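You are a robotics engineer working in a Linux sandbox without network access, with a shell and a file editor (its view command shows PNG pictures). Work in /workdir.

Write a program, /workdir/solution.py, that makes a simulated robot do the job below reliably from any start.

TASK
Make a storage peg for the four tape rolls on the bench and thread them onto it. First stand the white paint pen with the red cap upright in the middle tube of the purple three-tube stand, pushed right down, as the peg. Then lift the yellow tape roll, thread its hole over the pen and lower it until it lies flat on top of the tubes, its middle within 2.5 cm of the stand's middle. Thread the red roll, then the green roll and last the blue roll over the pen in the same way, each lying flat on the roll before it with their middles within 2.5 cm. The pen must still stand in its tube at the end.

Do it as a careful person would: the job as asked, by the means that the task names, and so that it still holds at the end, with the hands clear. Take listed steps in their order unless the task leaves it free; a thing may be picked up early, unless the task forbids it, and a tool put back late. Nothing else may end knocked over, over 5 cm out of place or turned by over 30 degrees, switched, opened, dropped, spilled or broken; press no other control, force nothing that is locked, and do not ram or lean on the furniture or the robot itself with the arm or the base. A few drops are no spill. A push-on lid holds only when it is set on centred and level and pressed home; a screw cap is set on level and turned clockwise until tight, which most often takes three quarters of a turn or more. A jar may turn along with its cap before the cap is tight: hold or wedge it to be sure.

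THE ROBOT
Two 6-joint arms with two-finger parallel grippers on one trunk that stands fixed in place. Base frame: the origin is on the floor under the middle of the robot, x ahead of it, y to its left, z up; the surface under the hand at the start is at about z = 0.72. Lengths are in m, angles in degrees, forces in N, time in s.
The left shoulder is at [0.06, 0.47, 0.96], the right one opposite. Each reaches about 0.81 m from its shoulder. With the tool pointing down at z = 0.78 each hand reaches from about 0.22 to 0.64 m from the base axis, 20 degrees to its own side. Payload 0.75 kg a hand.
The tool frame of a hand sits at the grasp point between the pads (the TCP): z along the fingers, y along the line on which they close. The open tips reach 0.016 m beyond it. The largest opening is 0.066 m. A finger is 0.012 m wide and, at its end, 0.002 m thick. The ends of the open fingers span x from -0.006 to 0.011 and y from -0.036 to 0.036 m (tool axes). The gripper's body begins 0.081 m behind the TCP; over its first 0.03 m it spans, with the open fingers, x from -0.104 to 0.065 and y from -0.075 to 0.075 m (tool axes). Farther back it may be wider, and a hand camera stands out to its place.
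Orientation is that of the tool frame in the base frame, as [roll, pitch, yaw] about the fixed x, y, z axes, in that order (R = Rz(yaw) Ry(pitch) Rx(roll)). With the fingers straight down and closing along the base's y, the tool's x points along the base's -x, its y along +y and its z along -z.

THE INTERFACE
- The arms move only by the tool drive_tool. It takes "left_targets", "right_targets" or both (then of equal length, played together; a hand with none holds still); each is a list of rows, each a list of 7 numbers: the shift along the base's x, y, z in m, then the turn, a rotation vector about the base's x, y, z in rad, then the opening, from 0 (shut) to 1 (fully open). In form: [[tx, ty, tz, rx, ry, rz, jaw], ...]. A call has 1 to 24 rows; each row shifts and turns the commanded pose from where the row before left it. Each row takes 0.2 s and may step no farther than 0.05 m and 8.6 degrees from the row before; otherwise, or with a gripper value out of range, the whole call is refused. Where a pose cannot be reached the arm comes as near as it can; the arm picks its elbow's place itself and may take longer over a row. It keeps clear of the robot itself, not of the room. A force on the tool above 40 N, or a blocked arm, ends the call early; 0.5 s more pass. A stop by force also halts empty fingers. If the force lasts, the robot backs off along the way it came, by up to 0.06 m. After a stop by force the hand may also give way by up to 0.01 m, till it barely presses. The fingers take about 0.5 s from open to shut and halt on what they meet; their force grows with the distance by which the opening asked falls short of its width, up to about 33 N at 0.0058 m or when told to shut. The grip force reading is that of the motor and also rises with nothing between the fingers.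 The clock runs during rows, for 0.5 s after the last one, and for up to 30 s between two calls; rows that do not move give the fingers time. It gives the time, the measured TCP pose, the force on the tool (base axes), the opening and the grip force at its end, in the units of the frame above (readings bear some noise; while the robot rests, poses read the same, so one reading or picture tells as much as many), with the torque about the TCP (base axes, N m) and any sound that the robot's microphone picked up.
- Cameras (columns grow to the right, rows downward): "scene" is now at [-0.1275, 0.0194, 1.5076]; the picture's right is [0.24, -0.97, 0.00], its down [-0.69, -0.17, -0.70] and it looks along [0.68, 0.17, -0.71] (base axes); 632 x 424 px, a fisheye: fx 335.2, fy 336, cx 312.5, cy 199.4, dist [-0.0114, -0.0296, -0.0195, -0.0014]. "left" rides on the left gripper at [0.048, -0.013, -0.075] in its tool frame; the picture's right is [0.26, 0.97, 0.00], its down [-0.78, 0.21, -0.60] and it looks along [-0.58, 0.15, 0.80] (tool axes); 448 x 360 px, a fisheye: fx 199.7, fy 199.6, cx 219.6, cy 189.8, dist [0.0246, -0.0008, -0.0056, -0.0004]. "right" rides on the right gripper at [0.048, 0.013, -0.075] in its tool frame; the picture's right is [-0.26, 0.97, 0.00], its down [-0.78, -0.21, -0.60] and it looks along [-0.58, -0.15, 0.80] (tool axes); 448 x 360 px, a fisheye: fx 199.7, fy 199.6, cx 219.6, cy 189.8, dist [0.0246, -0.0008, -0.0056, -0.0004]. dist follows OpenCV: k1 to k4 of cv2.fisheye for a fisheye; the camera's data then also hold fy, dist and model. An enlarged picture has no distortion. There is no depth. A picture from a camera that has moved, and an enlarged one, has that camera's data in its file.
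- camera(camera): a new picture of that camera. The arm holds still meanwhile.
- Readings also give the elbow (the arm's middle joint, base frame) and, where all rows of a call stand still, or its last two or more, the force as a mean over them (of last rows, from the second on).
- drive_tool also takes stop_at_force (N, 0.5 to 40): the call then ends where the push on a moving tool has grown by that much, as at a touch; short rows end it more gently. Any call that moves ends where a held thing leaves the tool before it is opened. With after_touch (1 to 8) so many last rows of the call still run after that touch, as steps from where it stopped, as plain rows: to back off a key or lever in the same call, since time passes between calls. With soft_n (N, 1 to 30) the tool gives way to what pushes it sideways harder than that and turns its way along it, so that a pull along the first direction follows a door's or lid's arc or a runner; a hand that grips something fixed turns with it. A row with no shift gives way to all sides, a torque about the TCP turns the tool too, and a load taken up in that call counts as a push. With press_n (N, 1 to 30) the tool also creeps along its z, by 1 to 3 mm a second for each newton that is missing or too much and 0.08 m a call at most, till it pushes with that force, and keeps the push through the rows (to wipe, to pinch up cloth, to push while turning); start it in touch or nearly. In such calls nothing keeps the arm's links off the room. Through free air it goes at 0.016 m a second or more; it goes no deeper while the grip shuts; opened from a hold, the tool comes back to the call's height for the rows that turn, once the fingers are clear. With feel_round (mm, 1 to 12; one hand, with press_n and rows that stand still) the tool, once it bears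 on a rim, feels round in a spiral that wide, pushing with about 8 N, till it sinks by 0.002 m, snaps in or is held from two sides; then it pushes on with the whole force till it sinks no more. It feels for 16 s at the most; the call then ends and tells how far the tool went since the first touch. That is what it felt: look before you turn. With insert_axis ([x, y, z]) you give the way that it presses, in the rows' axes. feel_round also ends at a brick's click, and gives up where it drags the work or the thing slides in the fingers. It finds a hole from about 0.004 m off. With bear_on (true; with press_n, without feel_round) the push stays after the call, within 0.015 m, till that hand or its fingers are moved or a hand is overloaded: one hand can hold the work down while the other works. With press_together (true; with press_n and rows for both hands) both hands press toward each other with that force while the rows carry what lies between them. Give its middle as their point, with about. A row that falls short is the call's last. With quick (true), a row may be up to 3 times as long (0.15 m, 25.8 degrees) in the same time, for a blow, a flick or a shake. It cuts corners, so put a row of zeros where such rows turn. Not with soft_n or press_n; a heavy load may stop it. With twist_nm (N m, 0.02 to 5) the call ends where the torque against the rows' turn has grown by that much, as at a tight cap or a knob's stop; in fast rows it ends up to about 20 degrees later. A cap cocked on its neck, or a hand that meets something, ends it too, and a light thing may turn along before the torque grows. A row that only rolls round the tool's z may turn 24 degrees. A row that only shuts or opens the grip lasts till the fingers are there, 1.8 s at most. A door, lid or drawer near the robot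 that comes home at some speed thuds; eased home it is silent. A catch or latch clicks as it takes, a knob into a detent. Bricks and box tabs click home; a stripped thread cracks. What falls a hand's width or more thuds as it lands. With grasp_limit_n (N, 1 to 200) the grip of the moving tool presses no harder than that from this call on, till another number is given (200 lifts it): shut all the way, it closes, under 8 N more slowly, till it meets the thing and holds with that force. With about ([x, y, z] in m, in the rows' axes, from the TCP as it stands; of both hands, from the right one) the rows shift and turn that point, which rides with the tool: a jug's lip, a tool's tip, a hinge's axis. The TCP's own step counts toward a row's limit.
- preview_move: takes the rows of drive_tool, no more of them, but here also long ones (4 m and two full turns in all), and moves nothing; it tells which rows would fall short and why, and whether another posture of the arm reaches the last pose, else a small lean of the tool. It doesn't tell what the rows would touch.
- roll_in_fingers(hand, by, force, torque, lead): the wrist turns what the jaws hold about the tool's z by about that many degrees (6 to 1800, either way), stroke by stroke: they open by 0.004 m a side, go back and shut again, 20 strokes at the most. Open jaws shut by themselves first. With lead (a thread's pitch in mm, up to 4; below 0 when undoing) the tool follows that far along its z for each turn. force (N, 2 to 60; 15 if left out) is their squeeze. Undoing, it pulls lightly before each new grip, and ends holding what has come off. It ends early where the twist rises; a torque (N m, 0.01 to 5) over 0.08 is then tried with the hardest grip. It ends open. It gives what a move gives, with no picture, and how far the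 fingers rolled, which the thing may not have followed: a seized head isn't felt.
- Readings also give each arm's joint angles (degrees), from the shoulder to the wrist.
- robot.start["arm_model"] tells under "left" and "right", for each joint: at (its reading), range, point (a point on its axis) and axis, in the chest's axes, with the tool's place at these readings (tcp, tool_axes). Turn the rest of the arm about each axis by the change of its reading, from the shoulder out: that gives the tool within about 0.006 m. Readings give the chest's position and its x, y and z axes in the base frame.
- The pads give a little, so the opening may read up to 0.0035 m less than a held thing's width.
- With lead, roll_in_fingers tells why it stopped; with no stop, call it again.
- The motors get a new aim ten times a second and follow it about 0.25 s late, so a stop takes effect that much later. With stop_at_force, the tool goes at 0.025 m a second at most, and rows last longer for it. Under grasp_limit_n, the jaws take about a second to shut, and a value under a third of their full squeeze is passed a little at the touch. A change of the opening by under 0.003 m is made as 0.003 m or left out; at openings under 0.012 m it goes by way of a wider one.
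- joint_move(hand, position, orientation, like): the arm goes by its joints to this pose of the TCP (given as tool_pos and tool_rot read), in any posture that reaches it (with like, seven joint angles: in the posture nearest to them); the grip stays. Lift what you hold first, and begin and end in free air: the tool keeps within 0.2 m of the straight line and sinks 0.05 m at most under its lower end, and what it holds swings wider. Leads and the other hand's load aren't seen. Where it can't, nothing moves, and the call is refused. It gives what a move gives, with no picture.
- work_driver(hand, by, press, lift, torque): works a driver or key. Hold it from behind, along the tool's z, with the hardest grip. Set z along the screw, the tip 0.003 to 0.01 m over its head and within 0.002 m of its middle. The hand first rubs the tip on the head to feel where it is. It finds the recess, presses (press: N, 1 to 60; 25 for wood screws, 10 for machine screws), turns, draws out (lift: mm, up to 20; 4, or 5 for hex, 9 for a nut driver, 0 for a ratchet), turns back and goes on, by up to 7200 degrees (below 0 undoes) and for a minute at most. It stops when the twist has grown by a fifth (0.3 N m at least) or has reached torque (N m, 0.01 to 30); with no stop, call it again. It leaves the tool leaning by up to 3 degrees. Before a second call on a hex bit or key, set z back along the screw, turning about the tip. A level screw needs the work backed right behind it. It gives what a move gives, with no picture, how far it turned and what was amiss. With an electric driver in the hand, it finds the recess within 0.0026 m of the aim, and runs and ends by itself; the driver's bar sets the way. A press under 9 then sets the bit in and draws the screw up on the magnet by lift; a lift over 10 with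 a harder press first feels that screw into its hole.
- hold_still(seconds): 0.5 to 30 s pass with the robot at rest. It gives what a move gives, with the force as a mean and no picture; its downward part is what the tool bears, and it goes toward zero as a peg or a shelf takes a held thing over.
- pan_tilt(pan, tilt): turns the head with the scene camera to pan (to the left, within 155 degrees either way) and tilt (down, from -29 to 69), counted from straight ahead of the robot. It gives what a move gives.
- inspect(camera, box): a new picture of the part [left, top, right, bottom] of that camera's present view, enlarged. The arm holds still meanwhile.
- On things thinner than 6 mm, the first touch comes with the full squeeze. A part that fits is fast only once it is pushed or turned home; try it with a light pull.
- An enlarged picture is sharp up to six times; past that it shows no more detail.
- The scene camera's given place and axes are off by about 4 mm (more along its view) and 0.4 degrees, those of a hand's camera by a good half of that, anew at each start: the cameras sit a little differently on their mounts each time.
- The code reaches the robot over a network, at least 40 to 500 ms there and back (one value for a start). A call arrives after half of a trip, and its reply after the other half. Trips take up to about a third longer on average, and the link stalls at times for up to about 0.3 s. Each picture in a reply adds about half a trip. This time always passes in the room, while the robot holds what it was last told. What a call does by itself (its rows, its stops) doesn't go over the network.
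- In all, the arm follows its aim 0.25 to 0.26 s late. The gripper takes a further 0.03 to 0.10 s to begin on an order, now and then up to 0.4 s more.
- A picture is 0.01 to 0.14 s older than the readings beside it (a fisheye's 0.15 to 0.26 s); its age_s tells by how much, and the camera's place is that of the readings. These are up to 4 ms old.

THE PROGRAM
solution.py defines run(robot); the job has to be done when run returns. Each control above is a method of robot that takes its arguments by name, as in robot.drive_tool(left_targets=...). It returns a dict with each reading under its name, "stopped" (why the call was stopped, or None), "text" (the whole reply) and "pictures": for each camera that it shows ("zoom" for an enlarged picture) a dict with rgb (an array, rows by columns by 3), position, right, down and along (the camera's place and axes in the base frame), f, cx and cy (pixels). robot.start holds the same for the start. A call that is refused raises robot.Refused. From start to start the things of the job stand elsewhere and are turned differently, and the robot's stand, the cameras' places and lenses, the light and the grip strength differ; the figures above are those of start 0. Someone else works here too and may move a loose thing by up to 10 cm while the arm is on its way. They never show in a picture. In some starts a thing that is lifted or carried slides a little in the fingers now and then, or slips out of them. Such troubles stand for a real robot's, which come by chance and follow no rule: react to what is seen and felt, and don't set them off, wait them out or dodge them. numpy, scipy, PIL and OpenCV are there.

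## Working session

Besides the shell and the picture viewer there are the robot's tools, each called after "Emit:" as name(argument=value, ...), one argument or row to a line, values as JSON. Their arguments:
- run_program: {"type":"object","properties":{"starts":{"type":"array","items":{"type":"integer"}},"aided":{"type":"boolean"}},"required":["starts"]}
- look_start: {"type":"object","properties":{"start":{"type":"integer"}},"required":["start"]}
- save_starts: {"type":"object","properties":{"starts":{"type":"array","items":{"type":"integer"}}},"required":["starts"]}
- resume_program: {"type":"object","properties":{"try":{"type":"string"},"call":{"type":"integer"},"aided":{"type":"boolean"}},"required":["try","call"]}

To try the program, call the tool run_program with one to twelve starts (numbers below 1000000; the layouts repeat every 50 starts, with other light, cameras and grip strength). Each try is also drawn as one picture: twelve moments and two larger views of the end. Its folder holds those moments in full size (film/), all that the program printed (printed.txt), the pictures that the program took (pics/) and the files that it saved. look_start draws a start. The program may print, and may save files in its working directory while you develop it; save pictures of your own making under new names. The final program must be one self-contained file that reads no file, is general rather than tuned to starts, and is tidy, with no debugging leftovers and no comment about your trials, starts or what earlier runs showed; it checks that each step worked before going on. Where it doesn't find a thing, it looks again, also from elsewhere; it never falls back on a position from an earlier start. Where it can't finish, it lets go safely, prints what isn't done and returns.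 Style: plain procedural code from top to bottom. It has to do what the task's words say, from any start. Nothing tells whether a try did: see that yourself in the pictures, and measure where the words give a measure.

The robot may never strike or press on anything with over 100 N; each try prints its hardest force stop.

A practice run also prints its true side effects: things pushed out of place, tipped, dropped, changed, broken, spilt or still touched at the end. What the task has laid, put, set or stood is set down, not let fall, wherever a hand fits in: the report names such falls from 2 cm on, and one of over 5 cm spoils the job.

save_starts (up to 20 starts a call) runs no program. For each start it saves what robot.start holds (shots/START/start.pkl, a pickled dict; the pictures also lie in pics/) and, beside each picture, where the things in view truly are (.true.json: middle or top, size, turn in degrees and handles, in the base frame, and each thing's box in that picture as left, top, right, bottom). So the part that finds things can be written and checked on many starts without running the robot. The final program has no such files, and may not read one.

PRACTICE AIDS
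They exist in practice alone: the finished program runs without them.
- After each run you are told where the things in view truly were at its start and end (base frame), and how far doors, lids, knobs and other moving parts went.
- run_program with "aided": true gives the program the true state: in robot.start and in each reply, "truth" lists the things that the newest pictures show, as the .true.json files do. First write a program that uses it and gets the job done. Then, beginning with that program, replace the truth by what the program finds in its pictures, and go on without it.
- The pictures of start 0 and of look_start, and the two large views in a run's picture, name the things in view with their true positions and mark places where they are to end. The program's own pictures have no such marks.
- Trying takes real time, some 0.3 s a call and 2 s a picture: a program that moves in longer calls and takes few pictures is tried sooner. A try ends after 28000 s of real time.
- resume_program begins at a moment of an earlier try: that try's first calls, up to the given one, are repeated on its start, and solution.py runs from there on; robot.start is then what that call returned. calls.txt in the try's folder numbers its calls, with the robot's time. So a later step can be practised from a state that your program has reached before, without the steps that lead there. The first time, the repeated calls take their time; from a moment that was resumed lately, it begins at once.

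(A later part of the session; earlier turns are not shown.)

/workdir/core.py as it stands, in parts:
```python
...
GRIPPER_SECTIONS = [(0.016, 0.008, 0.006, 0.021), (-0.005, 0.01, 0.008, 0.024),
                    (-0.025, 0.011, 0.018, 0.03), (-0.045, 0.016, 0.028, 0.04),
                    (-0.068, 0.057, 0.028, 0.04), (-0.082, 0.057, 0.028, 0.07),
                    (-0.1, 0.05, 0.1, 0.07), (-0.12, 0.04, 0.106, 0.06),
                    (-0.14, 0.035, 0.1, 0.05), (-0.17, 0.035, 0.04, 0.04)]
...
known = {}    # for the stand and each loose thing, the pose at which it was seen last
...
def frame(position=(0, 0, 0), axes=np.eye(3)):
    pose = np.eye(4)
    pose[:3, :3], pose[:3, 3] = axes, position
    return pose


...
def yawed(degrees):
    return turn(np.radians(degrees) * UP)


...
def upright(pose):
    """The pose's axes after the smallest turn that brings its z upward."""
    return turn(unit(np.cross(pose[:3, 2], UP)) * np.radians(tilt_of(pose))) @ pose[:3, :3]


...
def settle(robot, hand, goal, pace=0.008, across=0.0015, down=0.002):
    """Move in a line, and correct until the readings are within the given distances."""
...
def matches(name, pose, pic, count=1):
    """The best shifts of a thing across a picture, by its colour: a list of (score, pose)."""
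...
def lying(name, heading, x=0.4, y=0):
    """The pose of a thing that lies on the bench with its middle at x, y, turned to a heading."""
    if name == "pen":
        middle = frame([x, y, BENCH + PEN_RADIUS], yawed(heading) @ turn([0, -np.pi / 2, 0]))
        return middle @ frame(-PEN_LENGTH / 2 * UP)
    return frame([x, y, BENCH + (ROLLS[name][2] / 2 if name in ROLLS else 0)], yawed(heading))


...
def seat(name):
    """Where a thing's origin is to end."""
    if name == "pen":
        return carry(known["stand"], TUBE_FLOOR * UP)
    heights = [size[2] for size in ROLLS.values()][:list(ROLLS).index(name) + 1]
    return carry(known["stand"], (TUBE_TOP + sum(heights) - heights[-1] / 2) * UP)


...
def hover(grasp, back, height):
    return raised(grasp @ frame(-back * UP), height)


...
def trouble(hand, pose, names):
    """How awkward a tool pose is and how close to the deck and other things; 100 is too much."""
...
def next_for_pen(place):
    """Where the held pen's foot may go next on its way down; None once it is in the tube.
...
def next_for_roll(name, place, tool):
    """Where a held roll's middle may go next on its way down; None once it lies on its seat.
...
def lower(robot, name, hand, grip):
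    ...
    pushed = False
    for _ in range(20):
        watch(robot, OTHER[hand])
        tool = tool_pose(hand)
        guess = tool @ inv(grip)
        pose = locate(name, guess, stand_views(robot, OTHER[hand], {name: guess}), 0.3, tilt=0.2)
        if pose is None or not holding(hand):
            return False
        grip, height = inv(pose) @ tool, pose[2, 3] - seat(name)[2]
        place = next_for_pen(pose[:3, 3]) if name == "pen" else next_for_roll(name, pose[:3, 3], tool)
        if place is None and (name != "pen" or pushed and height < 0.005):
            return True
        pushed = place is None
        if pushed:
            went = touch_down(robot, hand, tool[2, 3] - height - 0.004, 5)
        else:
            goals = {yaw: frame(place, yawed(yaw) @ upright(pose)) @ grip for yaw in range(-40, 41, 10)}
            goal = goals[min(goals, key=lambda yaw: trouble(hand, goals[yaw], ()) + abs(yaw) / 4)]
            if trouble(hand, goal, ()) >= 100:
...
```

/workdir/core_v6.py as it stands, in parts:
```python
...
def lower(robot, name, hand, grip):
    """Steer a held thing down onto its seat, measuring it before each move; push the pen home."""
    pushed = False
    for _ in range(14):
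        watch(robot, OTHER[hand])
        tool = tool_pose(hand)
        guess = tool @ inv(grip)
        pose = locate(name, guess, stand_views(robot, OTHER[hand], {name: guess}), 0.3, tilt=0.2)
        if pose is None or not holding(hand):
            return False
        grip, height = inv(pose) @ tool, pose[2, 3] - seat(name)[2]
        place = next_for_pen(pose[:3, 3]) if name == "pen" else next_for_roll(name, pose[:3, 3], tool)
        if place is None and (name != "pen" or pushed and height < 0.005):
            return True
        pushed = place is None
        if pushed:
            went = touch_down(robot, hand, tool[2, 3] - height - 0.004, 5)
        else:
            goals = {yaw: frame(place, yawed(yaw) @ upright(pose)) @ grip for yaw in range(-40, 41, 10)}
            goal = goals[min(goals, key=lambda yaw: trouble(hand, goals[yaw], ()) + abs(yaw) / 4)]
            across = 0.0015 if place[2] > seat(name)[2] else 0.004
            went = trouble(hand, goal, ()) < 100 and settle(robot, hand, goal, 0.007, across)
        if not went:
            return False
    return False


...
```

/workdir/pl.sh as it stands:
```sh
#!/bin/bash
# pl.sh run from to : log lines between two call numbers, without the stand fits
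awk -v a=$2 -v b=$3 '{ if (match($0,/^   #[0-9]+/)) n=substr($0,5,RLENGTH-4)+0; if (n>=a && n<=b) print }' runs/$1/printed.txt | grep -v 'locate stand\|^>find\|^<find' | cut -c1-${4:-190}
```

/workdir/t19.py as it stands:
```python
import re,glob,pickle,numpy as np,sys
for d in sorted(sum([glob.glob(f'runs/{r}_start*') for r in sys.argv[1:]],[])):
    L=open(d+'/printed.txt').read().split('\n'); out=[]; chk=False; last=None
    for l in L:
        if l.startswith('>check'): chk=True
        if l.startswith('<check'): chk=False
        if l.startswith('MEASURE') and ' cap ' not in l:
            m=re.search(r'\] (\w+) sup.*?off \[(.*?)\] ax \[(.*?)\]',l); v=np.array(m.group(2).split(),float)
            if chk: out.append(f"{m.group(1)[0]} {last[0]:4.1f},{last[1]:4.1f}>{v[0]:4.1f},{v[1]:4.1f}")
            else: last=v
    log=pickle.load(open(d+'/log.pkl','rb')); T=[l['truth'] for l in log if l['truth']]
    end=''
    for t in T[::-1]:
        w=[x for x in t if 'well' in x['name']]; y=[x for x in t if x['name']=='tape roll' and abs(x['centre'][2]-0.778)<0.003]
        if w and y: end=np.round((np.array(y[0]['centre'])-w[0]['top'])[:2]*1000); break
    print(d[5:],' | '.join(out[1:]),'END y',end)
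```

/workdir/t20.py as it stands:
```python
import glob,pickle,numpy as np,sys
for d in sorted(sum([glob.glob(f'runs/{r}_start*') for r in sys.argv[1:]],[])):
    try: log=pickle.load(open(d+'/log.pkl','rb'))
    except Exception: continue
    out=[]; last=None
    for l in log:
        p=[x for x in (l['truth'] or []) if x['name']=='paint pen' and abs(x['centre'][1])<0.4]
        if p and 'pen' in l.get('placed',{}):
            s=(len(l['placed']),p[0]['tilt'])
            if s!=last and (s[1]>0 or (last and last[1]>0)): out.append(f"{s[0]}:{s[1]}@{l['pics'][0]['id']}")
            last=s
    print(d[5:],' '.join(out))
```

```bash
cd /workdir && python3 t20.py 035; python3 t19.py 035; python3 t23.py 035 | head -60
```

```text
035_start64 
035_start70 
035_start75 
035_start81 
035_start84 
035_start85 
035_start86 
035_start87 
035_start64 y  7.6,-0.9> 6.2,-1.7 | r  7.0,-4.2> 5.7,-4.5 | g  8.0, 2.1> 7.8, 0.8 | b  5.4,-5.7> 5.9,-6.5 END y [ 6. -2.]
035_start70 y  5.6, 1.9> 6.5, 1.4 | r  5.7,-3.3> 6.1,-3.6 | g  4.2, 2.7> 4.9, 3.9 | b  5.0,-5.3> 4.5,-5.2 END y [7. 2.]
035_start75 y  6.1, 2.6> 5.8, 2.6 | r  5.9,-1.8> 6.4,-1.9 | g  6.4, 5.4> 6.3, 5.0 | b  6.4,-2.5> 4.7,-3.9 END y [6. 3.]
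035_start81 y  2.4, 1.4> 2.2, 0.9 | r  7.1,-4.3> 5.4,-4.3 | g  4.7, 4.7> 4.8, 4.3 | b  4.0,-4.5> 4.2,-4.8 END y [3. 1.]
035_start84 y  5.4, 2.5> 5.2, 2.1 | r  5.6,-4.7> 1.3,-11.5 | g  6.0, 4.3> 2.7, 5.4 | b  5.9,-4.8> 1.2,-4.9 END y [5. 2.]
035_start85 y  6.6, 1.7> 6.7, 2.6 | r  5.9,-6.3> 6.2,-5.9 | g  6.0, 1.8> 6.7, 1.5 | b  6.7,-3.4> 4.2,-4.3 END y [7. 2.]
035_start86 y  6.9, 1.4> 5.9, 2.0 | r  6.6,-2.8> 7.1,-2.6 | g  5.3, 5.1> 4.9, 4.9 | b  6.3,-4.4>-1.3,-5.4 END y [5. 2.]
035_start87 y  2.7, 1.7> 1.9, 1.0 | r  6.1,-1.1> 4.9,-1.2 | g  4.2, 4.0> 3.7, 3.3 | b  5.9,-1.9> 5.8,-1.8 END y [2. 1.]
035_start87 yellow w0 8.6 w1 5.9 dz 7.3 tilt 9.3 lean 0.77 ax ['-1.9', '-0.7']
035_start64 green w0 10.4 w1 9.6 dz 9.8 tilt 12.8 lean 0.71 ax ['0.8', '-4.8']
035_start70 red w0 10.4 w1 9.9 dz 12.0 tilt 12.5 lean 0.71 ax ['0.4', '2.5']
035_start86 green w0 10.8 w1 10.8 dz 9.0 tilt 1.5 lean 0.71 ax ['-0.4', '0.4']
035_start64 red w0 11.1 w1 11.1 dz 12.0 tilt 1.1 lean 0.71 ax ['0.4', '0.6']
035_start70 green w0 11.3 w1 11.3 dz 6.5 tilt 7.8 lean 0.71 ax ['0.7', '5.4']
035_start75 yellow w0 12.0 w1 11.8 dz 11.1 tilt 2.8 lean 0.77 ax ['2.1', '-1.']
035_start86 yellow w0 12.0 w1 12.0 dz 8.2 tilt 2.8 lean 0.77 ax ['-0.3', '0.5']
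32 [ 0.96307584  3.22529059  5.52891566  7.73793019 12.50552235]
[0.007    0.00825  0.00955  0.0104   0.011895] [0.00567  0.0058   0.00625  0.0073   0.008865]
```

View /workdir/runs/035_start84/film.png

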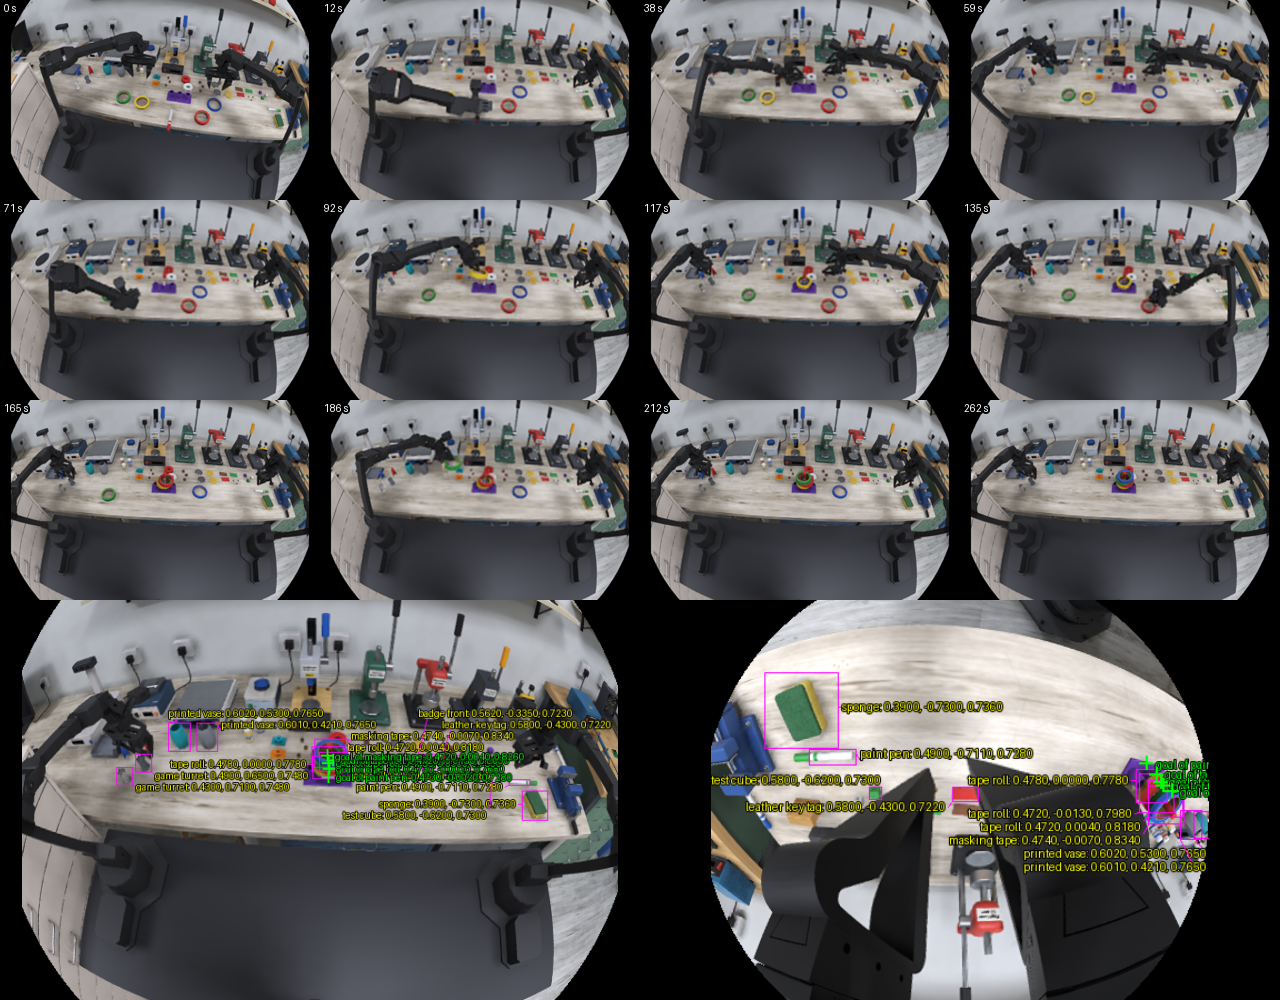

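```bash
cd /workdir && awk 'length>100{print FILENAME": "FNR": "length": "$0}' core.py; python3 -m pyflakes core.py 2>&1 | head; python3 - <<'E'
import re
s=open('core.py').read()
for n in re.findall(r'^def (\w+)',s,re.M)+re.findall(r'\b([A-Z][A-Z_]{2,})\b',s):
    c=len(re.findall(r'\b'+n+r'\b',s))
    if c<2: print('once',n)
E
./pl.sh 035_start84 100 135 200
```

```text
core.py: 28: 102:                     for z, front, back, side in GRIPPER_SECTIONS for a in np.arange(20) * np.pi / 10])
core.py: 379: 102:             cv2.fillPoly(image, [np.int32(pixels.round())], float(colour == parts[0][0] and not hole))
core.py: 517: 101:               for heading in headings for score, pose in matches(name, lying(name, heading), top, 6)]
core.py: 563: 103:     """Where a top view shows things on the bench other than the known ones; x of the bench's front."""
core.py: 684: 101:     """How far across a thing is from what bears it; the first roll has less play along the tubes."""
core.py: 698: 102:         options.append((trouble(hand, grasp, others) + trouble(hand, hover(grasp, 0.03, 0.04), others)
core.py: 718: 101:     """Each hand and grip that can bring a thing to its seat: trouble, hand, grip, its axes there."""
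core.py: 745: 101:     spots = [lying(name, heading, x, y) for x in np.arange(front + 0.06, known["stand"][0, 3], 0.025)
core.py: 754: 105:             options.append((10 * norm(points.mean(0) - start) + (max(0.04 - gap, 0) / 0.015) ** 2, spot))
core.py: 901: 102:         place = next_for_pen(pose[:3, 3]) if name == "pen" else next_for_roll(name, pose[:3, 3], tool)
core.py: 908: 104:             goals = {yaw: frame(place, yawed(yaw) @ upright(pose)) @ grip for yaw in range(-40, 41, 10)}
core.py: 915: 102:                 went = settle(robot, hand, goal, 0.007, 0.0015 if place[2] > seat(name)[2] else 0.004)
python3.13: No module named pyflakes
once run
once ZYZ
once TM_CCORR
once BORDER_REPLICATE
once MORPH_GRADIENT
once MORPH_CLOSE
once MORPH_OPEN
   #101 t126.9 r n3 p[0.3866, -0.17, 0.7694] q[28, 33, 0, 121, 96, 35, -139] F[-9.1, -4.9, 7.8] w0.066
 [102] locate red sup 0.95 [ 351.4 -153.3  727. ] ax[ 2.3  0.2 57.3] d[ 1.   0.1  1.3 -0.2  0.2 -0.6]
   #103 t128.3 r n2 p[0.3869, -0.1693, 0.7692] q[28, 33, 0, 121, 96, 35, -138] F[-8.3, -5.1, 5.8] w0.034
   #104 t129.5 r n3 p[0.3884, -0.1594, 0.7487] q[29, 37, 0, 118, 98, 34, -140] F[-8.3, -6.3, 7.8] w0.034
   #105 t131.0 r n5 p[0.3892, -0.1591, 0.7372] q[29, 39, 0, 118, 101, 34, -143] F[-10.4, -9.6, 13.6] w0.0338 press
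   #106 t132.6 r n5 p[0.3895, -0.1589, 0.7372] q[29, 39, 0, 118, 101, 34, -143] F[-9.4, -8.5, 12.1] w0.0336 press
   #107 t133.4 r n1 p[0.3892, -0.1588, 0.7372] q[29, 39, 0, 118, 101, 34, -143] F[10.3, 6.8, -8.2] w0.034
   #108 t134.5 r n2 p[0.3895, -0.1601, 0.7373] q[29, 39, 0, 118, 101, 34, -143] F[9.7, 5.3, -0.4] w0.0102
<pick_up True
>bring ['red', 'right'] call 108
   #109 t139.9 r n24 p[0.49, -0.0379, 0.9237] q[36, 34, 0, 76, 43, 42, -66] F[-15.6, -11.6, -0.5] w0.01
   #110 t140.9 r n2 p[0.5066, -0.0071, 0.9215] q[38, 40, 0, 66, 38, 43, -58] F[-16.6, -13.9, -1.0] w0.01
>lower ['red', 'right'] call 110
   #111 t143.8 l n11 p[0.4369, 0.1124, 0.9496] q[34, 15, 0, 104, 51, 33, -72] F[-9.4, 8.0, 2.7] w0.066
MEASURE [112, 113] red sup 0.71 off [ -5.8   5.9 114.9] ax [-1.   1.2] dguess [-5.   4.7  1.7] tilt 2 ERR [-0.8 -0.1 -0.1]
   #114 t145.5 r n3 p[0.5128, -0.013, 0.9064] q[37, 42, 0, 67, 42, 42, -62] F[1.5, 2.0, 4.1] w0.01
MEASURE [115, 116] red sup 0.68 off [  0.3   0.1 100.3] ax [-0.1 -0. ] dguess [0.1 0.3 0.1] tilt 0 ERR [0.3 1.1 0.3]
   #117 t149.4 r n14 p[0.5164, -0.0201, 0.8141] q[36, 50, 0, 70, 54, 35, -77] F[4.3, 4.5, 4.6] w0.01
   #118 t150.3 r n1 p[0.5182, -0.0188, 0.8139] q[36, 51, 0, 69, 52, 36, -76] F[-13.4, -10.4, 4.9] w0.01
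MEASURE [119, 120] red sup 0.76 off [ 4.6 -5.5  8.2] ax [ 0.7 -0. ] dguess [-1.1  0.2  0.1] tilt 0 ERR [-0.4 -0.5  0.2]
   #121 t151.8 r n2 p[0.5218, -0.0177, 0.8092] q[36, 51, 0, 69, 54, 34, -78] F[-4.4, -4.2, 4.5] w0.01
   #122 t152.6 r n1 p[0.5192, -0.0188, 0.8058] q[36, 51, 0, 69, 54, 34, -77] F[5.5, 4.0, 2.5] w0.01
MEASURE [123, 124] red sup 0.76 off [ 5.6 -4.7  0.3] ax [ 0.5 -0.3] dguess [-0.3  0.4  0.5] tilt 0 ERR [-0.4  0.3  0.3]
<lower True
   #125 t154.3 r n2 p[0.5155, -0.0205, 0.8019] q[36, 51, 0, 70, 54, 35, -78] F[-0.8, -0.4, 4.0] w0.0132
   #126 t155.3 r n2 p[0.5153, -0.0206, 0.8016] q[36, 51, 0, 70, 54, 35, -78] F[3.9, 1.8, 3.0] w0.0173
   #127 t157.4 r n8 p[0.5156, -0.0277, 0.8554] q[36, 45, 0, 71, 48, 39, -72] F[17.7, 13.2, -7.9] w0.0173
<bring True
   #128 t161.4 r n17 p[0.3324, -0.4759, 0.9962] q[-3, -22, 0, 125, 3, 66, -20] F[10.4, 0.5, 3.4] w0.0173
>check ['red', 'left'] call 128
   #131 t164.4 l n10 p[0.3302, 0.4777, 0.985] q[-4, -21, 0, 126, 4, 66, -21] F[11.9, 0.2, 1.4] w0.066
MEASURE [129, 130] red sup 0.86 off [  1.3 -11.5   0.1] ax [0.7 0. ] dguess [  1.3 -11.5   0.1] tilt 0 ERR [-0.7  0.5  0.1]
MEASURE [129, 130] cap sup 0.75 off [ 2.1 -1.3 -0.8] ax [-0.9  0.5] dguess [ 0.4 -0.4  0.2] TRUE [ 2. -1. 61.] tilt 0 ERR [-1.8  0.7 53.2]
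<check [np.True_, True]
<put_in_place None
>put_in_place ['green'] call 131
 [135] locate green sup 1.00 [402.3 341.9 727.3] ax[ 0.1  0.1 57.3] d[-0.2 -3.6 -2.7 -0.1  0.1 -0.1]
GRIP green left z [0.71, 0.0, -0.71] x [-0.71, 0.0, -0.71] heading -70 cost 2.4
>pick_up ['green', 'left', np.int64(-70)] call 135
```

```bash
cd /workdir && python3 - <<'E'
s=open('core.py').read()
def rep(a,b):
    global s
    assert s.count(a)==1,a
    s=s.replace(a,b)
rep("""                    for z, front, back, side in GRIPPER_SECTIONS for a in np.arange(20) * np.pi / 10])
""","""                    for z, front, back, side in GRIPPER_SECTIONS
                    for a in np.arange(20) * np.pi / 10])
""")
rep("""            cv2.fillPoly(image, [np.int32(pixels.round())], float(colour == parts[0][0] and not hole))
""","""            shows = colour == parts[0][0] and not hole
            cv2.fillPoly(image, [np.int32(pixels.round())], float(shows))
""")
rep("""              for heading in headings for score, pose in matches(name, lying(name, heading), top, 6)]
""","""              for heading in headings
              for score, pose in matches(name, lying(name, heading), top, 6)]
""")
rep('''"""Where a top view shows things on the bench other than the known ones; x of the bench's front."""''',
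    '''"""Where a top view shows things other than the known ones, and the x of the bench's front."""''')
rep('''"""How far across a thing is from what bears it; the first roll has less play along the tubes."""''',
    '''"""How far a thing is off what bears it; the first roll has less play along the tubes."""''')
rep("""        options.append((trouble(hand, grasp, others) + trouble(hand, hover(grasp, 0.03, 0.04), others)
""","""        options.append((trouble(hand, grasp, others)
                        + trouble(hand, hover(grasp, 0.03, 0.04), others)
""")
rep('''"""Each hand and grip that can bring a thing to its seat: trouble, hand, grip, its axes there."""''',
    '''"""Each way to bring a held thing to its seat: trouble, hand, grip, the thing's axes there."""''')
rep("""    spots = [lying(name, heading, x, y) for x in np.arange(front + 0.06, known["stand"][0, 3], 0.025)
""","""    spots = [lying(name, heading, x, y)
             for x in np.arange(front + 0.06, known["stand"][0, 3], 0.025)
""")
rep("""            options.append((10 * norm(points.mean(0) - start) + (max(0.04 - gap, 0) / 0.015) ** 2, spot))
""","""            crowding = (max(0.04 - gap, 0) / 0.015) ** 2
            options.append((10 * norm(points.mean(0) - start) + crowding, spot))
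""")
rep("""        grip, height = inv(pose) @ tool, pose[2, 3] - seat(name)[2]
        place = next_for_pen(pose[:3, 3]) if name == "pen" else next_for_roll(name, pose[:3, 3], tool)
""","""        grip, origin, height = inv(pose) @ tool, pose[:3, 3], pose[2, 3] - seat(name)[2]
        place = next_for_pen(origin) if name == "pen" else next_for_roll(name, origin, tool)
""")
rep("""            goals = {yaw: frame(place, yawed(yaw) @ upright(pose)) @ grip for yaw in range(-40, 41, 10)}
""","""            goals = {yaw: frame(place, yawed(yaw) @ upright(pose)) @ grip
                     for yaw in range(-40, 41, 10)}
""")
rep("""                went = settle(robot, hand, goal, 0.007, 0.0015 if place[2] > seat(name)[2] else 0.004)
""","""                across = 0.0015 if place[2] > seat(name)[2] else 0.004
                went = settle(robot, hand, goal, 0.007, across)
""")
open('core.py','w').write(s)
E
awk 'length>100{print FILENAME": "FNR": "length": "$0}' core.py; python3 -c "import core"; cat core.py dbg.py > solution.py
```

```text
(no output)
```

Emit:
run_program(
  starts=[50,53,56,59,60,61,63,66,88,89],
  aided=true,
)

```text
start 50: the program ran to its end; ended at 306 s after 222 calls; force stops 0; side effects: none; picture: runs/036_start50/film.png
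truly, at the start (base frame, m): paint pen middle [0.359, 0.03, 0.728], turned -90.0 degrees; paint pen stand middle well top [0.523, 0.036, 0.728], turned 90.0 degrees; tape roll middle [0.449, 0.213, 0.73], turned -5.0 degrees; assembly bench top [0.71, 0.0, 0.72], turned 0.0 degrees; tape roll middle [0.358, -0.074, 0.73], turned 88.0 degrees; tape roll middle [0.476, 0.35, 0.73], turned -88.0 degrees; masking tape middle [0.477, -0.171, 0.726], turned -6.0 degrees; paint pot cap middle [0.675, 0.275, 0.772], turned -92.0 degrees; paint pen cap middle [0.305, 0.03, 0.728], turned -90.0 degrees; printed mount middle [0.61, 0.165, 0.729], turned -88.0 degrees; paint pot middle [0.675, 0.275, 0.747], turned -92.0 degrees; printed vase middle [0.651, 0.421, 0.765], turned 20.0 degrees; paint pot cap middle [0.725, 0.245, 0.772], turned -88.0 degrees; paint pot cap middle [0.73, 0.3, 0.772], turned -95.0 degrees; printed mount middle [0.67, 0.17, 0.729], turned -95.0 degrees; paint pen stand middle [0.523, 0.036, 0.744], turned 90.0 degrees
truly, at the end (base frame, m): paint pen middle [0.522, 0.038, 0.789], turned 11.0 degrees; paint pen stand middle well top [0.523, 0.036, 0.728], turned 90.0 degrees; tape roll middle [0.527, 0.038, 0.778], turned -106.0 degrees; assembly bench top [0.71, 0.0, 0.72], turned 0.0 degrees; tape roll middle [0.528, 0.039, 0.798], turned 43.0 degrees; tape roll middle [0.525, 0.041, 0.818], turned -97.0 degrees; masking tape middle [0.523, 0.033, 0.834], turned -33.0 degrees; game turret middle [0.54, 0.65, 0.748], turned -95.0 degrees; game turret middle [0.48, 0.71, 0.748], turned -88.0 degrees; sponge middle [0.44, -0.73, 0.736]; brass eyelet middle [0.6, -0.515, 0.722], turned -88.0 degrees; printed vase middle [0.652, 0.53, 0.765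], turned 0.0 degrees; printed vase middle [0.651, 0.421, 0.765], turned 20.0 degrees; brass eyelet middle [0.625, -0.495, 0.722], turned -95.0 degrees; paint pen middle [0.54, -0.711, 0.728], turned 0.0 degrees; leather key tag middle [0.63, -0.43, 0.722], turned -88.0 degrees
truly, parts that move: insert press power switch turns from 0 (shut) to 24 (open) degrees: -0 at the start, -0 to -0 on the way, -0 at the end; insert press ram slides from 0 (shut) to 58 (open) mm: -0 at the start, -0 to -0 on the way, -0 at the end; bench scale tare button slides from 0 (shut) to 3 (open) mm: -0 at the start, -0 to -0 on the way, -0 at the end
#218 t298.0 r n8 p[0.5478, 0.0041, 0.8967] q[42, 46, 0, 61, 17, 30, -26] F[14.1, 12.2, -8.2] w0.0167
<bring True
   #219 t302.0 r n16 p[0.3365, -0.4793, 0.9997] q[-4, -21, 0, 124, 4, 67, -21] F[13.4, -0.5, 2.1] w0.0167
>check ['blue', 'left'] call 219
 [220] locate stand sup 0.99 [517.5  31.9 731.2] ax[-0.4 -0.1 57.3] d[ 0.3 -0.  -0.3  0.  -0.   0. ]
 [221] locate stand sup 0.95 [521.   36.9 711.8] ax[-0.9 -1.8 57.3] d[  3.5   5.  -19.3   1.7  -0.5  -2. ]
   #222 t305.5 l n10 p[0.3287, 0.4779, 0.987] q[-4, -21, 0, 126, 4, 66, -21] F[12.4, -0.6, 0.3] w0.066
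MEASURE [220, 221] blue sup 0.99 off [ 0.3 -2.8  0.3] ax [ 0.1 -0.2] dguess [ 0.3 -2.8  0.3] tilt 0 ERR [0.3 0.2 0.2]
MEASURE [220, 221] cap sup 0.97 off [-0.7  1.4 -0.8] ax [-0.8  0. ] dguess [ 0.6 -0.4 -0.1] TRUE [-1.  2. 61.] tilt 0 ERR [-1.2 -0.5 53.2]
<check [np.True_, True]
<put_in_place None
The pen stands in the middle tube with the four rolls round it.
............................................................................................................................................................................................................................................................................................................
............................................................................................................................................................................................................................................................................................................
............................................................................................................................................................................................................................................................................................................
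............................................................................................................................................................................................................................................................................................................
............................................................................................................................................................................................................................................................................................................
EVENTS ['pen', 'yellow', 'red', 'green', 'blue'] [] real 671 cpu 14

start 53: the program ran to its end; ended at 387 s after 258 calls; force stops 0; side effects: none; picture: runs/036_start53/film.png
truly, at the start (base frame, m): paint pen middle [0.309, 0.03, 0.728], turned -90.0 degrees; paint pen stand middle well top [0.478, 0.106, 0.728], turned 90.0 degrees; tape roll middle [0.308, 0.263, 0.73], turned -177.0 degrees; assembly bench top [0.66, 0.0, 0.72], turned 0.0 degrees; tape roll middle [0.338, -0.111, 0.73], turned 87.0 degrees; tape roll middle [0.541, 0.285, 0.73], turned -92.0 degrees; masking tape middle [0.45, -0.2, 0.726], turned 0.0 degrees; paint pen stand middle [0.478, 0.106, 0.744], turned 90.0 degrees; paint pen cap middle [0.255, 0.03, 0.728], turned -90.0 degrees; printed mount middle [0.56, 0.165, 0.729], turned -88.0 degrees; paint pot cap middle [0.625, 0.275, 0.772], turned -92.0 degrees; ball bearing middle [0.555, -0.135, 0.723], turned -92.0 degrees; idler wheel middle [0.562, -0.05, 0.729], turned -88.0 degrees; paint pot middle [0.625, 0.275, 0.747], turned -92.0 degrees; printed mount middle [0.62, 0.17, 0.729], turned -95.0 degrees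; paint pot cap middle [0.675, 0.245, 0.772], turned -88.0 degrees
truly, at the end (base frame, m): paint pen middle [0.481, 0.104, 0.789], turned 9.0 degrees; paint pen stand middle well top [0.479, 0.105, 0.728], turned 90.0 degrees; tape roll middle [0.481, 0.11, 0.778], turned -155.0 degrees; assembly bench top [0.66, 0.0, 0.72], turned 0.0 degrees; tape roll middle [0.485, 0.11, 0.798], turned 42.0 degrees; tape roll middle [0.485, 0.111, 0.818], turned -120.0 degrees; masking tape middle [0.48, 0.099, 0.834], turned 60.0 degrees; game turret middle [0.49, 0.65, 0.748], turned -95.0 degrees; game turret middle [0.43, 0.71, 0.748], turned -88.0 degrees; printed vase middle [0.602, 0.53, 0.765], turned 0.0 degrees; printed vase middle [0.601, 0.421, 0.765], turned 20.0 degrees; brass eyelet middle [0.55, -0.515, 0.722], turned -88.0 degrees; sponge middle [0.39, -0.73, 0.736]; brass eyelet middle [0.575, -0.495, 0.722], turned -95.0 degrees; leather key tag middle [0.58, -0.43, 0.722], turned -88.0 degrees; brass eyelet middle [0.58, -0.535, 0.722], turned -92.0 degrees
truly, parts that move: insert press power switch turns from 0 (shut) to 24 (open) degrees: -0 at the start, -0 to -0 on the way, -0 at the end; insert press ram slides from 0 (shut) to 58 (open) mm: -0 at the start, -0 to -0 on the way, -0 at the end; bench scale tare button slides from 0 (shut) to 3 (open) mm: -0 at the start, -0 to -0 on the way, -0 at the end
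ng True
   #255 t382.7 r n18 p[0.3301, -0.4739, 1.0006] q[-4, -22, 0, 125, 5, 67, -21] F[11.6, -0.1, 2.1] w0.0174
>check ['blue', 'left'] call 255
 [256] locate stand sup 0.99 [486.4 107.4 717.9] ax[-0.3 -0.2 57.3] d[-0.4 -0.1  0.5 -0.  -0.   0. ]
 [257] locate stand sup 0.94 [464.4 115.6 700.9] ax[-2.8 -4.9 57. ] d[-22.    8.2 -17.    4.9  -2.2  -6.5]
   #258 t386.8 l n11 p[0.3295, 0.4817, 0.9833] q[-5, -21, 0, 127, 4, 65, -22] F[12.9, 0.0, 0.6] w0.0659
MEASURE [256, 257] blue sup 0.96 off [ 1.5 -5.7 -0. ] ax [ 0.4 -0.4] dguess [ 1.5 -5.7 -0. ] tilt 0 ERR [ 0.5  0.3 -0. ]
MEASURE [256, 257] cap sup 0.99 off [ 2.8 -0.3 -0.8] ax [-0.8 -0.5] dguess [ 0.4 -0.2  0. ] TRUE [ 2. -1. 61.] tilt 0 ERR [-0.8 -0.2 53.2]
<check [np.True_, True]
<put_in_place None
The pen stands in the middle tube with the four rolls round it.
............................................................................................................................................................................................................................................................................................................
............................................................................................................................................................................................................................................................................................................
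............................................................................................................................................................................................................................................................................................................
............................................................................................................................................................................................................................................................................................................
............................................................................................................................................................................................................................................................................................................
EVENTS ['pen', 'yellow', 'red', 'green', 'blue'] ['pick_up(yellow)#59', 'TEXT#166', 'STOP#166', 'bring(green)#166', 'rej-green#169', 'check(green)#171'] real 774 cpu 15

start 56: the program ran to its end; ended at 511 s after 283 calls; force stops 0; side effects: none; picture: runs/036_start56/film.png
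truly, at the start (base frame, m): paint pen middle [0.259, -0.02, 0.728], turned -90.0 degrees; paint pen stand middle well top [0.4, -0.068, 0.728], turned 90.0 degrees; tape roll middle [0.279, 0.142, 0.73], turned 64.0 degrees; assembly bench top [0.61, -0.05, 0.72], turned 0.0 degrees; tape roll middle [0.268, -0.139, 0.73], turned -83.0 degrees; tape roll middle [0.454, 0.323, 0.73], turned -180.0 degrees; masking tape middle [0.401, -0.204, 0.726], turned 0.0 degrees; paint pen stand middle [0.4, -0.068, 0.744], turned 90.0 degrees; ball bearing middle [0.505, -0.185, 0.723], turned -92.0 degrees; idler wheel middle [0.512, -0.1, 0.729], turned -88.0 degrees; ball bearing middle [0.545, -0.2, 0.723], turned -88.0 degrees; badge back middle [0.512, -0.3, 0.723], turned -88.0 degrees; ball bearing middle [0.58, -0.18, 0.723], turned -95.0 degrees; printed mount middle [0.51, 0.115, 0.729], turned -88.0 degrees; paint pen cap middle [0.205, -0.02, 0.728], turned -90.0 degrees; paint pot cap middle [0.575, 0.225, 0.772], turned -92.0 degrees
truly, at the end (base frame, m): paint pen middle [0.399, -0.071, 0.789], turned 165.0 degrees; paint pen stand middle well top [0.4, -0.068, 0.728], turned 90.0 degrees; tape roll middle [0.404, -0.069, 0.778], turned 41.0 degrees; assembly bench top [0.61, -0.05, 0.72], turned 0.0 degrees; tape roll middle [0.405, -0.072, 0.798], turned -95.0 degrees; tape roll middle [0.406, -0.065, 0.818], turned 152.0 degrees; masking tape middle [0.403, -0.072, 0.834], turned 102.0 degrees; game turret middle [0.44, 0.6, 0.748], turned -95.0 degrees; game turret middle [0.38, 0.66, 0.748], turned -88.0 degrees; printed vase middle [0.552, 0.48, 0.765], turned 0.0 degrees; brass eyelet middle [0.5, -0.565, 0.722], turned -88.0 degrees; printed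 vase middle [0.551, 0.371, 0.765], turned 20.0 degrees; leather key tag middle [0.53, -0.48, 0.722], turned -88.0 degrees; badge front middle [0.512, -0.385, 0.723], turned -88.0 degrees; toy rocket middle [0.53, 0.62, 0.757], turned -95.0 degrees; leather key tag middle [0.58, -0.475, 0.722], turned -95.0 degrees
truly, parts that move: insert press power switch turns from 0 (shut) to 24 (open) degrees: -0 at the start, -0 to -0 on the way, -0 at the end; bench scale tare button slides from 0 (shut) to 3 (open) mm: -0 at the start, -0 to -0 on the way, -0 at the end
.7 720.6] ax[-0.7  0.3 57.3] d[-0. -0.  0. -0. -0.  0.]
 [282] locate stand sup 0.95 [390.2 -57.3 707.9] ax[-1.  -2.4 57.2] d[-10.8  13.4 -12.7   2.7  -0.3  -3. ]
   #283 t510.9 l n12 p[0.33, 0.4786, 0.9838] q[-4, -21, 0, 126, 4, 65, -21] F[12.8, 1.3, -0.2] w0.0661
MEASURE [281, 282] blue sup 0.87 off [ 3.5 -3.9  0.1] ax [ 0.6 -0.1] dguess [ 3.5 -3.9  0.1] tilt 0 ERR [0.5 0.1 0.1]
MEASURE [281, 282] cap sup 0.94 off [-1.3 -2.5 -0.2] ax [-0.5  0.3] dguess [ 0.1 -0.2 -0.8] TRUE [-1. -3. 61.] tilt 0 ERR [-1.3  1.1 53.8]
<check [np.True_, True]
<put_in_place None
The pen stands in the middle tube with the four rolls round it.
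............................................................................................................................................................................................................................................................................................................
............................................................................................................................................................................................................................................................................................................
............................................................................................................................................................................................................................................................................................................
............................................................................................................................................................................................................................................................................................................
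............................................................................................................................................................................................................................................................................................................
EVENTS ['pen', 'yellow', 'red', 'green', 'blue'] ['rej-pen#9', 'rej-pen#10', 'rej-pen#11', 'lay_down(right)#36', 'shift_over(pen)#36', 'rej-pen#42', 'rej-pen#43', 'rej-pen#44', 'rej-stand#121', 'rej-stand#123', 'rej-stand#124', 'rej-stand#125', 'lower(yellow)#125', 'lay_down(left)#136', 'bring(yellow)#136', 'rej-yellow#138', 'check(yellow)#140'] real 1003 cpu 18

start 59: the program ran to its end; ended at 289 s after 206 calls; force stops 0; side effects: none; picture: runs/036_start59/film.png
truly, at the start (base frame, m): paint pen middle [0.359, 0.08, 0.728], turned -90.0 degrees; paint pen stand middle well top [0.5, 0.103, 0.728], turned 90.0 degrees; tape roll middle [0.41, 0.285, 0.73], turned 177.0 degrees; assembly bench top [0.71, 0.05, 0.72], turned 0.0 degrees; tape roll middle [0.38, -0.028, 0.73], turned 96.0 degrees; tape roll middle [0.462, 0.427, 0.73], turned 158.0 degrees; masking tape middle [0.5, -0.15, 0.726], turned 0.0 degrees; paint pen cap middle [0.305, 0.08, 0.728], turned -90.0 degrees; paint pen stand middle [0.5, 0.103, 0.744], turned 90.0 degrees; ball bearing middle [0.605, -0.085, 0.723], turned -92.0 degrees; idler wheel middle [0.612, 0.0, 0.729], turned -88.0 degrees; printed mount middle [0.61, 0.215, 0.729], turned -88.0 degrees; badge back middle [0.612, -0.2, 0.723], turned -88.0 degrees; ball bearing middle [0.645, -0.1, 0.723], turned -88.0 degrees; paint pot cap middle [0.675, 0.325, 0.772], turned -92.0 degrees; printed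 mount middle [0.67, 0.22, 0.729], turned -95.0 degrees
truly, at the end (base frame, m): paint pen middle [0.503, 0.103, 0.789], turned 18.0 degrees; paint pen stand middle well top [0.501, 0.102, 0.728], turned 90.0 degrees; tape roll middle [0.508, 0.104, 0.778], turned 86.0 degrees; assembly bench top [0.71, 0.05, 0.72], turned 0.0 degrees; tape roll middle [0.507, 0.107, 0.798], turned 31.0 degrees; tape roll middle [0.504, 0.107, 0.818], turned 151.0 degrees; masking tape middle [0.5, 0.097, 0.834], turned 47.0 degrees; sponge middle [0.44, -0.68, 0.736]; paint pen middle [0.54, -0.661, 0.728], turned 0.0 degrees; game turret middle [0.54, 0.7, 0.748], turned -95.0 degrees; printed vase middle [0.651, 0.471, 0.765], turned 20.0 degrees; game turret middle [0.48, 0.76, 0.748], turned -88.0 degrees; printed vase middle [0.652, 0.58, 0.765], turned 0.0 degrees; test cube middle [0.63, -0.57, 0.73], turned -88.0 degrees; paint pen cap middle [0.54, -0.715, 0.729], turned 0.0 degrees; leather key tag middle [0.63, -0.38, 0.722], turned -88.0 degrees
truly, parts that move: insert press power switch turns from 0 (shut) to 24 (open) degrees: -0 at the start, -0 to -0 on the way, -0 at the end; insert press ram slides from 0 (shut) to 58 (open) mm: -0 at the start, -0 to -0 on the way, -0 at the end; arbor press ram slides from 0 (shut) to 50 (open) mm: -0 at the start, -0 to -0 on the way, -0 at the end
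w0.017
   #202 t280.4 r n7 p[0.5091, 0.065, 0.8956] q[54, 49, 0, 60, -36, 26, 46] F[12.4, 18.8, -6.7] w0.017
<bring True
   #203 t285.3 r n21 p[0.3326, -0.4799, 0.9992] q[-6, -22, 0, 124, 5, 68, -22] F[11.7, 0.1, 3.0] w0.017
>check ['blue', 'left'] call 203
 [204] locate stand sup 0.98 [501.1  99.4 719.9] ax[-0.3  0.3 57.3] d[-0.2 -0.1  0.2 -0.  -0.  -0. ]
 [205] locate stand sup 0.97 [496.4 100.1 711.7] ax[ 1.2 -1.  57.3] d[-4.7  0.7 -8.1  1.4  1.4  0.6]
   #206 t288.8 l n11 p[0.3309, 0.4815, 0.9849] q[-5, -21, 0, 126, 3, 66, -21] F[14.9, -0.3, 2.5] w0.0655
MEASURE [204, 205] blue sup 0.97 off [-0.4 -4.9  0.3] ax [0.3 0.3] dguess [-0.4 -4.9  0.3] tilt 0 ERR [0.6 0.1 0.3]
MEASURE [204, 205] cap sup 1.00 off [ 1.4  0.4 -0.6] ax [-0.2  0.3] dguess [-0.6 -0.3  0.2] TRUE [ 2.  1. 61.] tilt 0 ERR [-1.  -0.  53.4]
<check [np.True_, True]
<put_in_place None
The pen stands in the middle tube with the four rolls round it.
............................................................................................................................................................................................................................................................................................................
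............................................................................................................................................................................................................................................................................................................
............................................................................................................................................................................................................................................................................................................
............................................................................................................................................................................................................................................................................................................
............................................................................................................................................................................................................................................................................................................
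EVENTS ['pen', 'yellow', 'red', 'green', 'blue'] [] real 635 cpu 12

start 60: the program ran to its end; ended at 362 s after 225 calls; force stops 0; side effects: none; picture: runs/036_start60/film.png
truly, at the start (base frame, m): paint pen middle [0.359, 0.03, 0.728], turned -90.0 degrees; paint pen stand middle well top [0.521, -0.036, 0.728], turned 90.0 degrees; tape roll middle [0.362, 0.247, 0.73], turned 92.0 degrees; assembly bench top [0.71, 0.0, 0.72], turned 0.0 degrees; tape roll middle [0.4, -0.15, 0.73], turned 0.0 degrees; tape roll middle [0.542, 0.274, 0.73], turned 171.0 degrees; masking tape middle [0.505, -0.281, 0.726], turned 87.0 degrees; paint pen cap middle [0.305, 0.03, 0.728], turned -90.0 degrees; printed mount middle [0.61, 0.165, 0.729], turned -88.0 degrees; paint pen stand middle [0.521, -0.036, 0.744], turned 90.0 degrees; paint pot cap middle [0.675, 0.275, 0.772], turned -92.0 degrees; printed mount middle [0.67, 0.17, 0.729], turned -95.0 degrees; paint pot middle [0.675, 0.275, 0.747], turned -92.0 degrees; paint pot cap middle [0.725, 0.245, 0.772], turned -88.0 degrees; idler wheel middle [0.612, -0.05, 0.729], turned -88.0 degrees; insert press power switch middle [0.72, 0.122, 0.752], turned to -0.0 degrees (shut 0.0, open 24.0)
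truly, at the end (base frame, m): paint pen middle [0.519, -0.036, 0.789], turned 26.0 degrees; tape roll middle [0.523, -0.033, 0.778], turned 101.0 degrees; assembly bench top [0.71, 0.0, 0.72], turned 0.0 degrees; tape roll middle [0.526, -0.04, 0.798], turned 89.0 degrees; tape roll middle [0.52, -0.031, 0.818], turned 174.0 degrees; masking tape middle [0.52, -0.042, 0.834], turned 90.0 degrees; game turret middle [0.54, 0.65, 0.748], turned -95.0 degrees; game turret middle [0.48, 0.71, 0.748], turned -88.0 degrees; sponge middle [0.44, -0.73, 0.736]; brass eyelet middle [0.6, -0.515, 0.722], turned -88.0 degrees; printed vase middle [0.652, 0.53, 0.765], turned 0.0 degrees; printed vase middle [0.651, 0.421, 0.765], turned 20.0 degrees; paint pen middle [0.54, -0.711, 0.728], turned 0.0 degrees; leather key tag middle [0.63, -0.43, 0.722], turned -88.0 degrees; badge front middle [0.612, -0.335, 0.723], turned -88.0 degrees; test cube middle [0.63, -0.62, 0.73], turned -88.0 degrees
truly, parts that move: insert press power switch turns from 0 (shut) to 24 (open) degrees: -0 at the start, -0 to -0 on the way, -0 at the end; arbor press ram slides from 0 (shut) to 50 (open) mm: -0 at the start, -0 to -0 on the way, -0 at the end; bench scale tare button slides from 0 (shut) to 3 (open) mm: -0 at the start, -0 to -0 on the way, -0 at the end
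-0.0633, 0.8961] q[34, 41, 0, 68, 29, 40, -49] F[-0.4, 1.5, -7.5] w0.0169
<bring True
   #222 t357.4 r n14 p[0.3304, -0.478, 0.9982] q[-4, -22, 0, 125, 3, 67, -21] F[11.8, 0.2, 1.4] w0.0169
>check ['blue', 'left'] call 222
 [223] locate stand sup 0.99 [523.9 -35.8 722.3] ax[-0.5  0.  57.3] d[ 0.1  0.  -0.2  0.  -0.   0. ]
 [224] locate stand sup 0.94 [521.8 -36.5 718.8] ax[ 0.1 -0.3 57.3] d[-2.  -0.7 -3.5  0.3  0.6  0.5]
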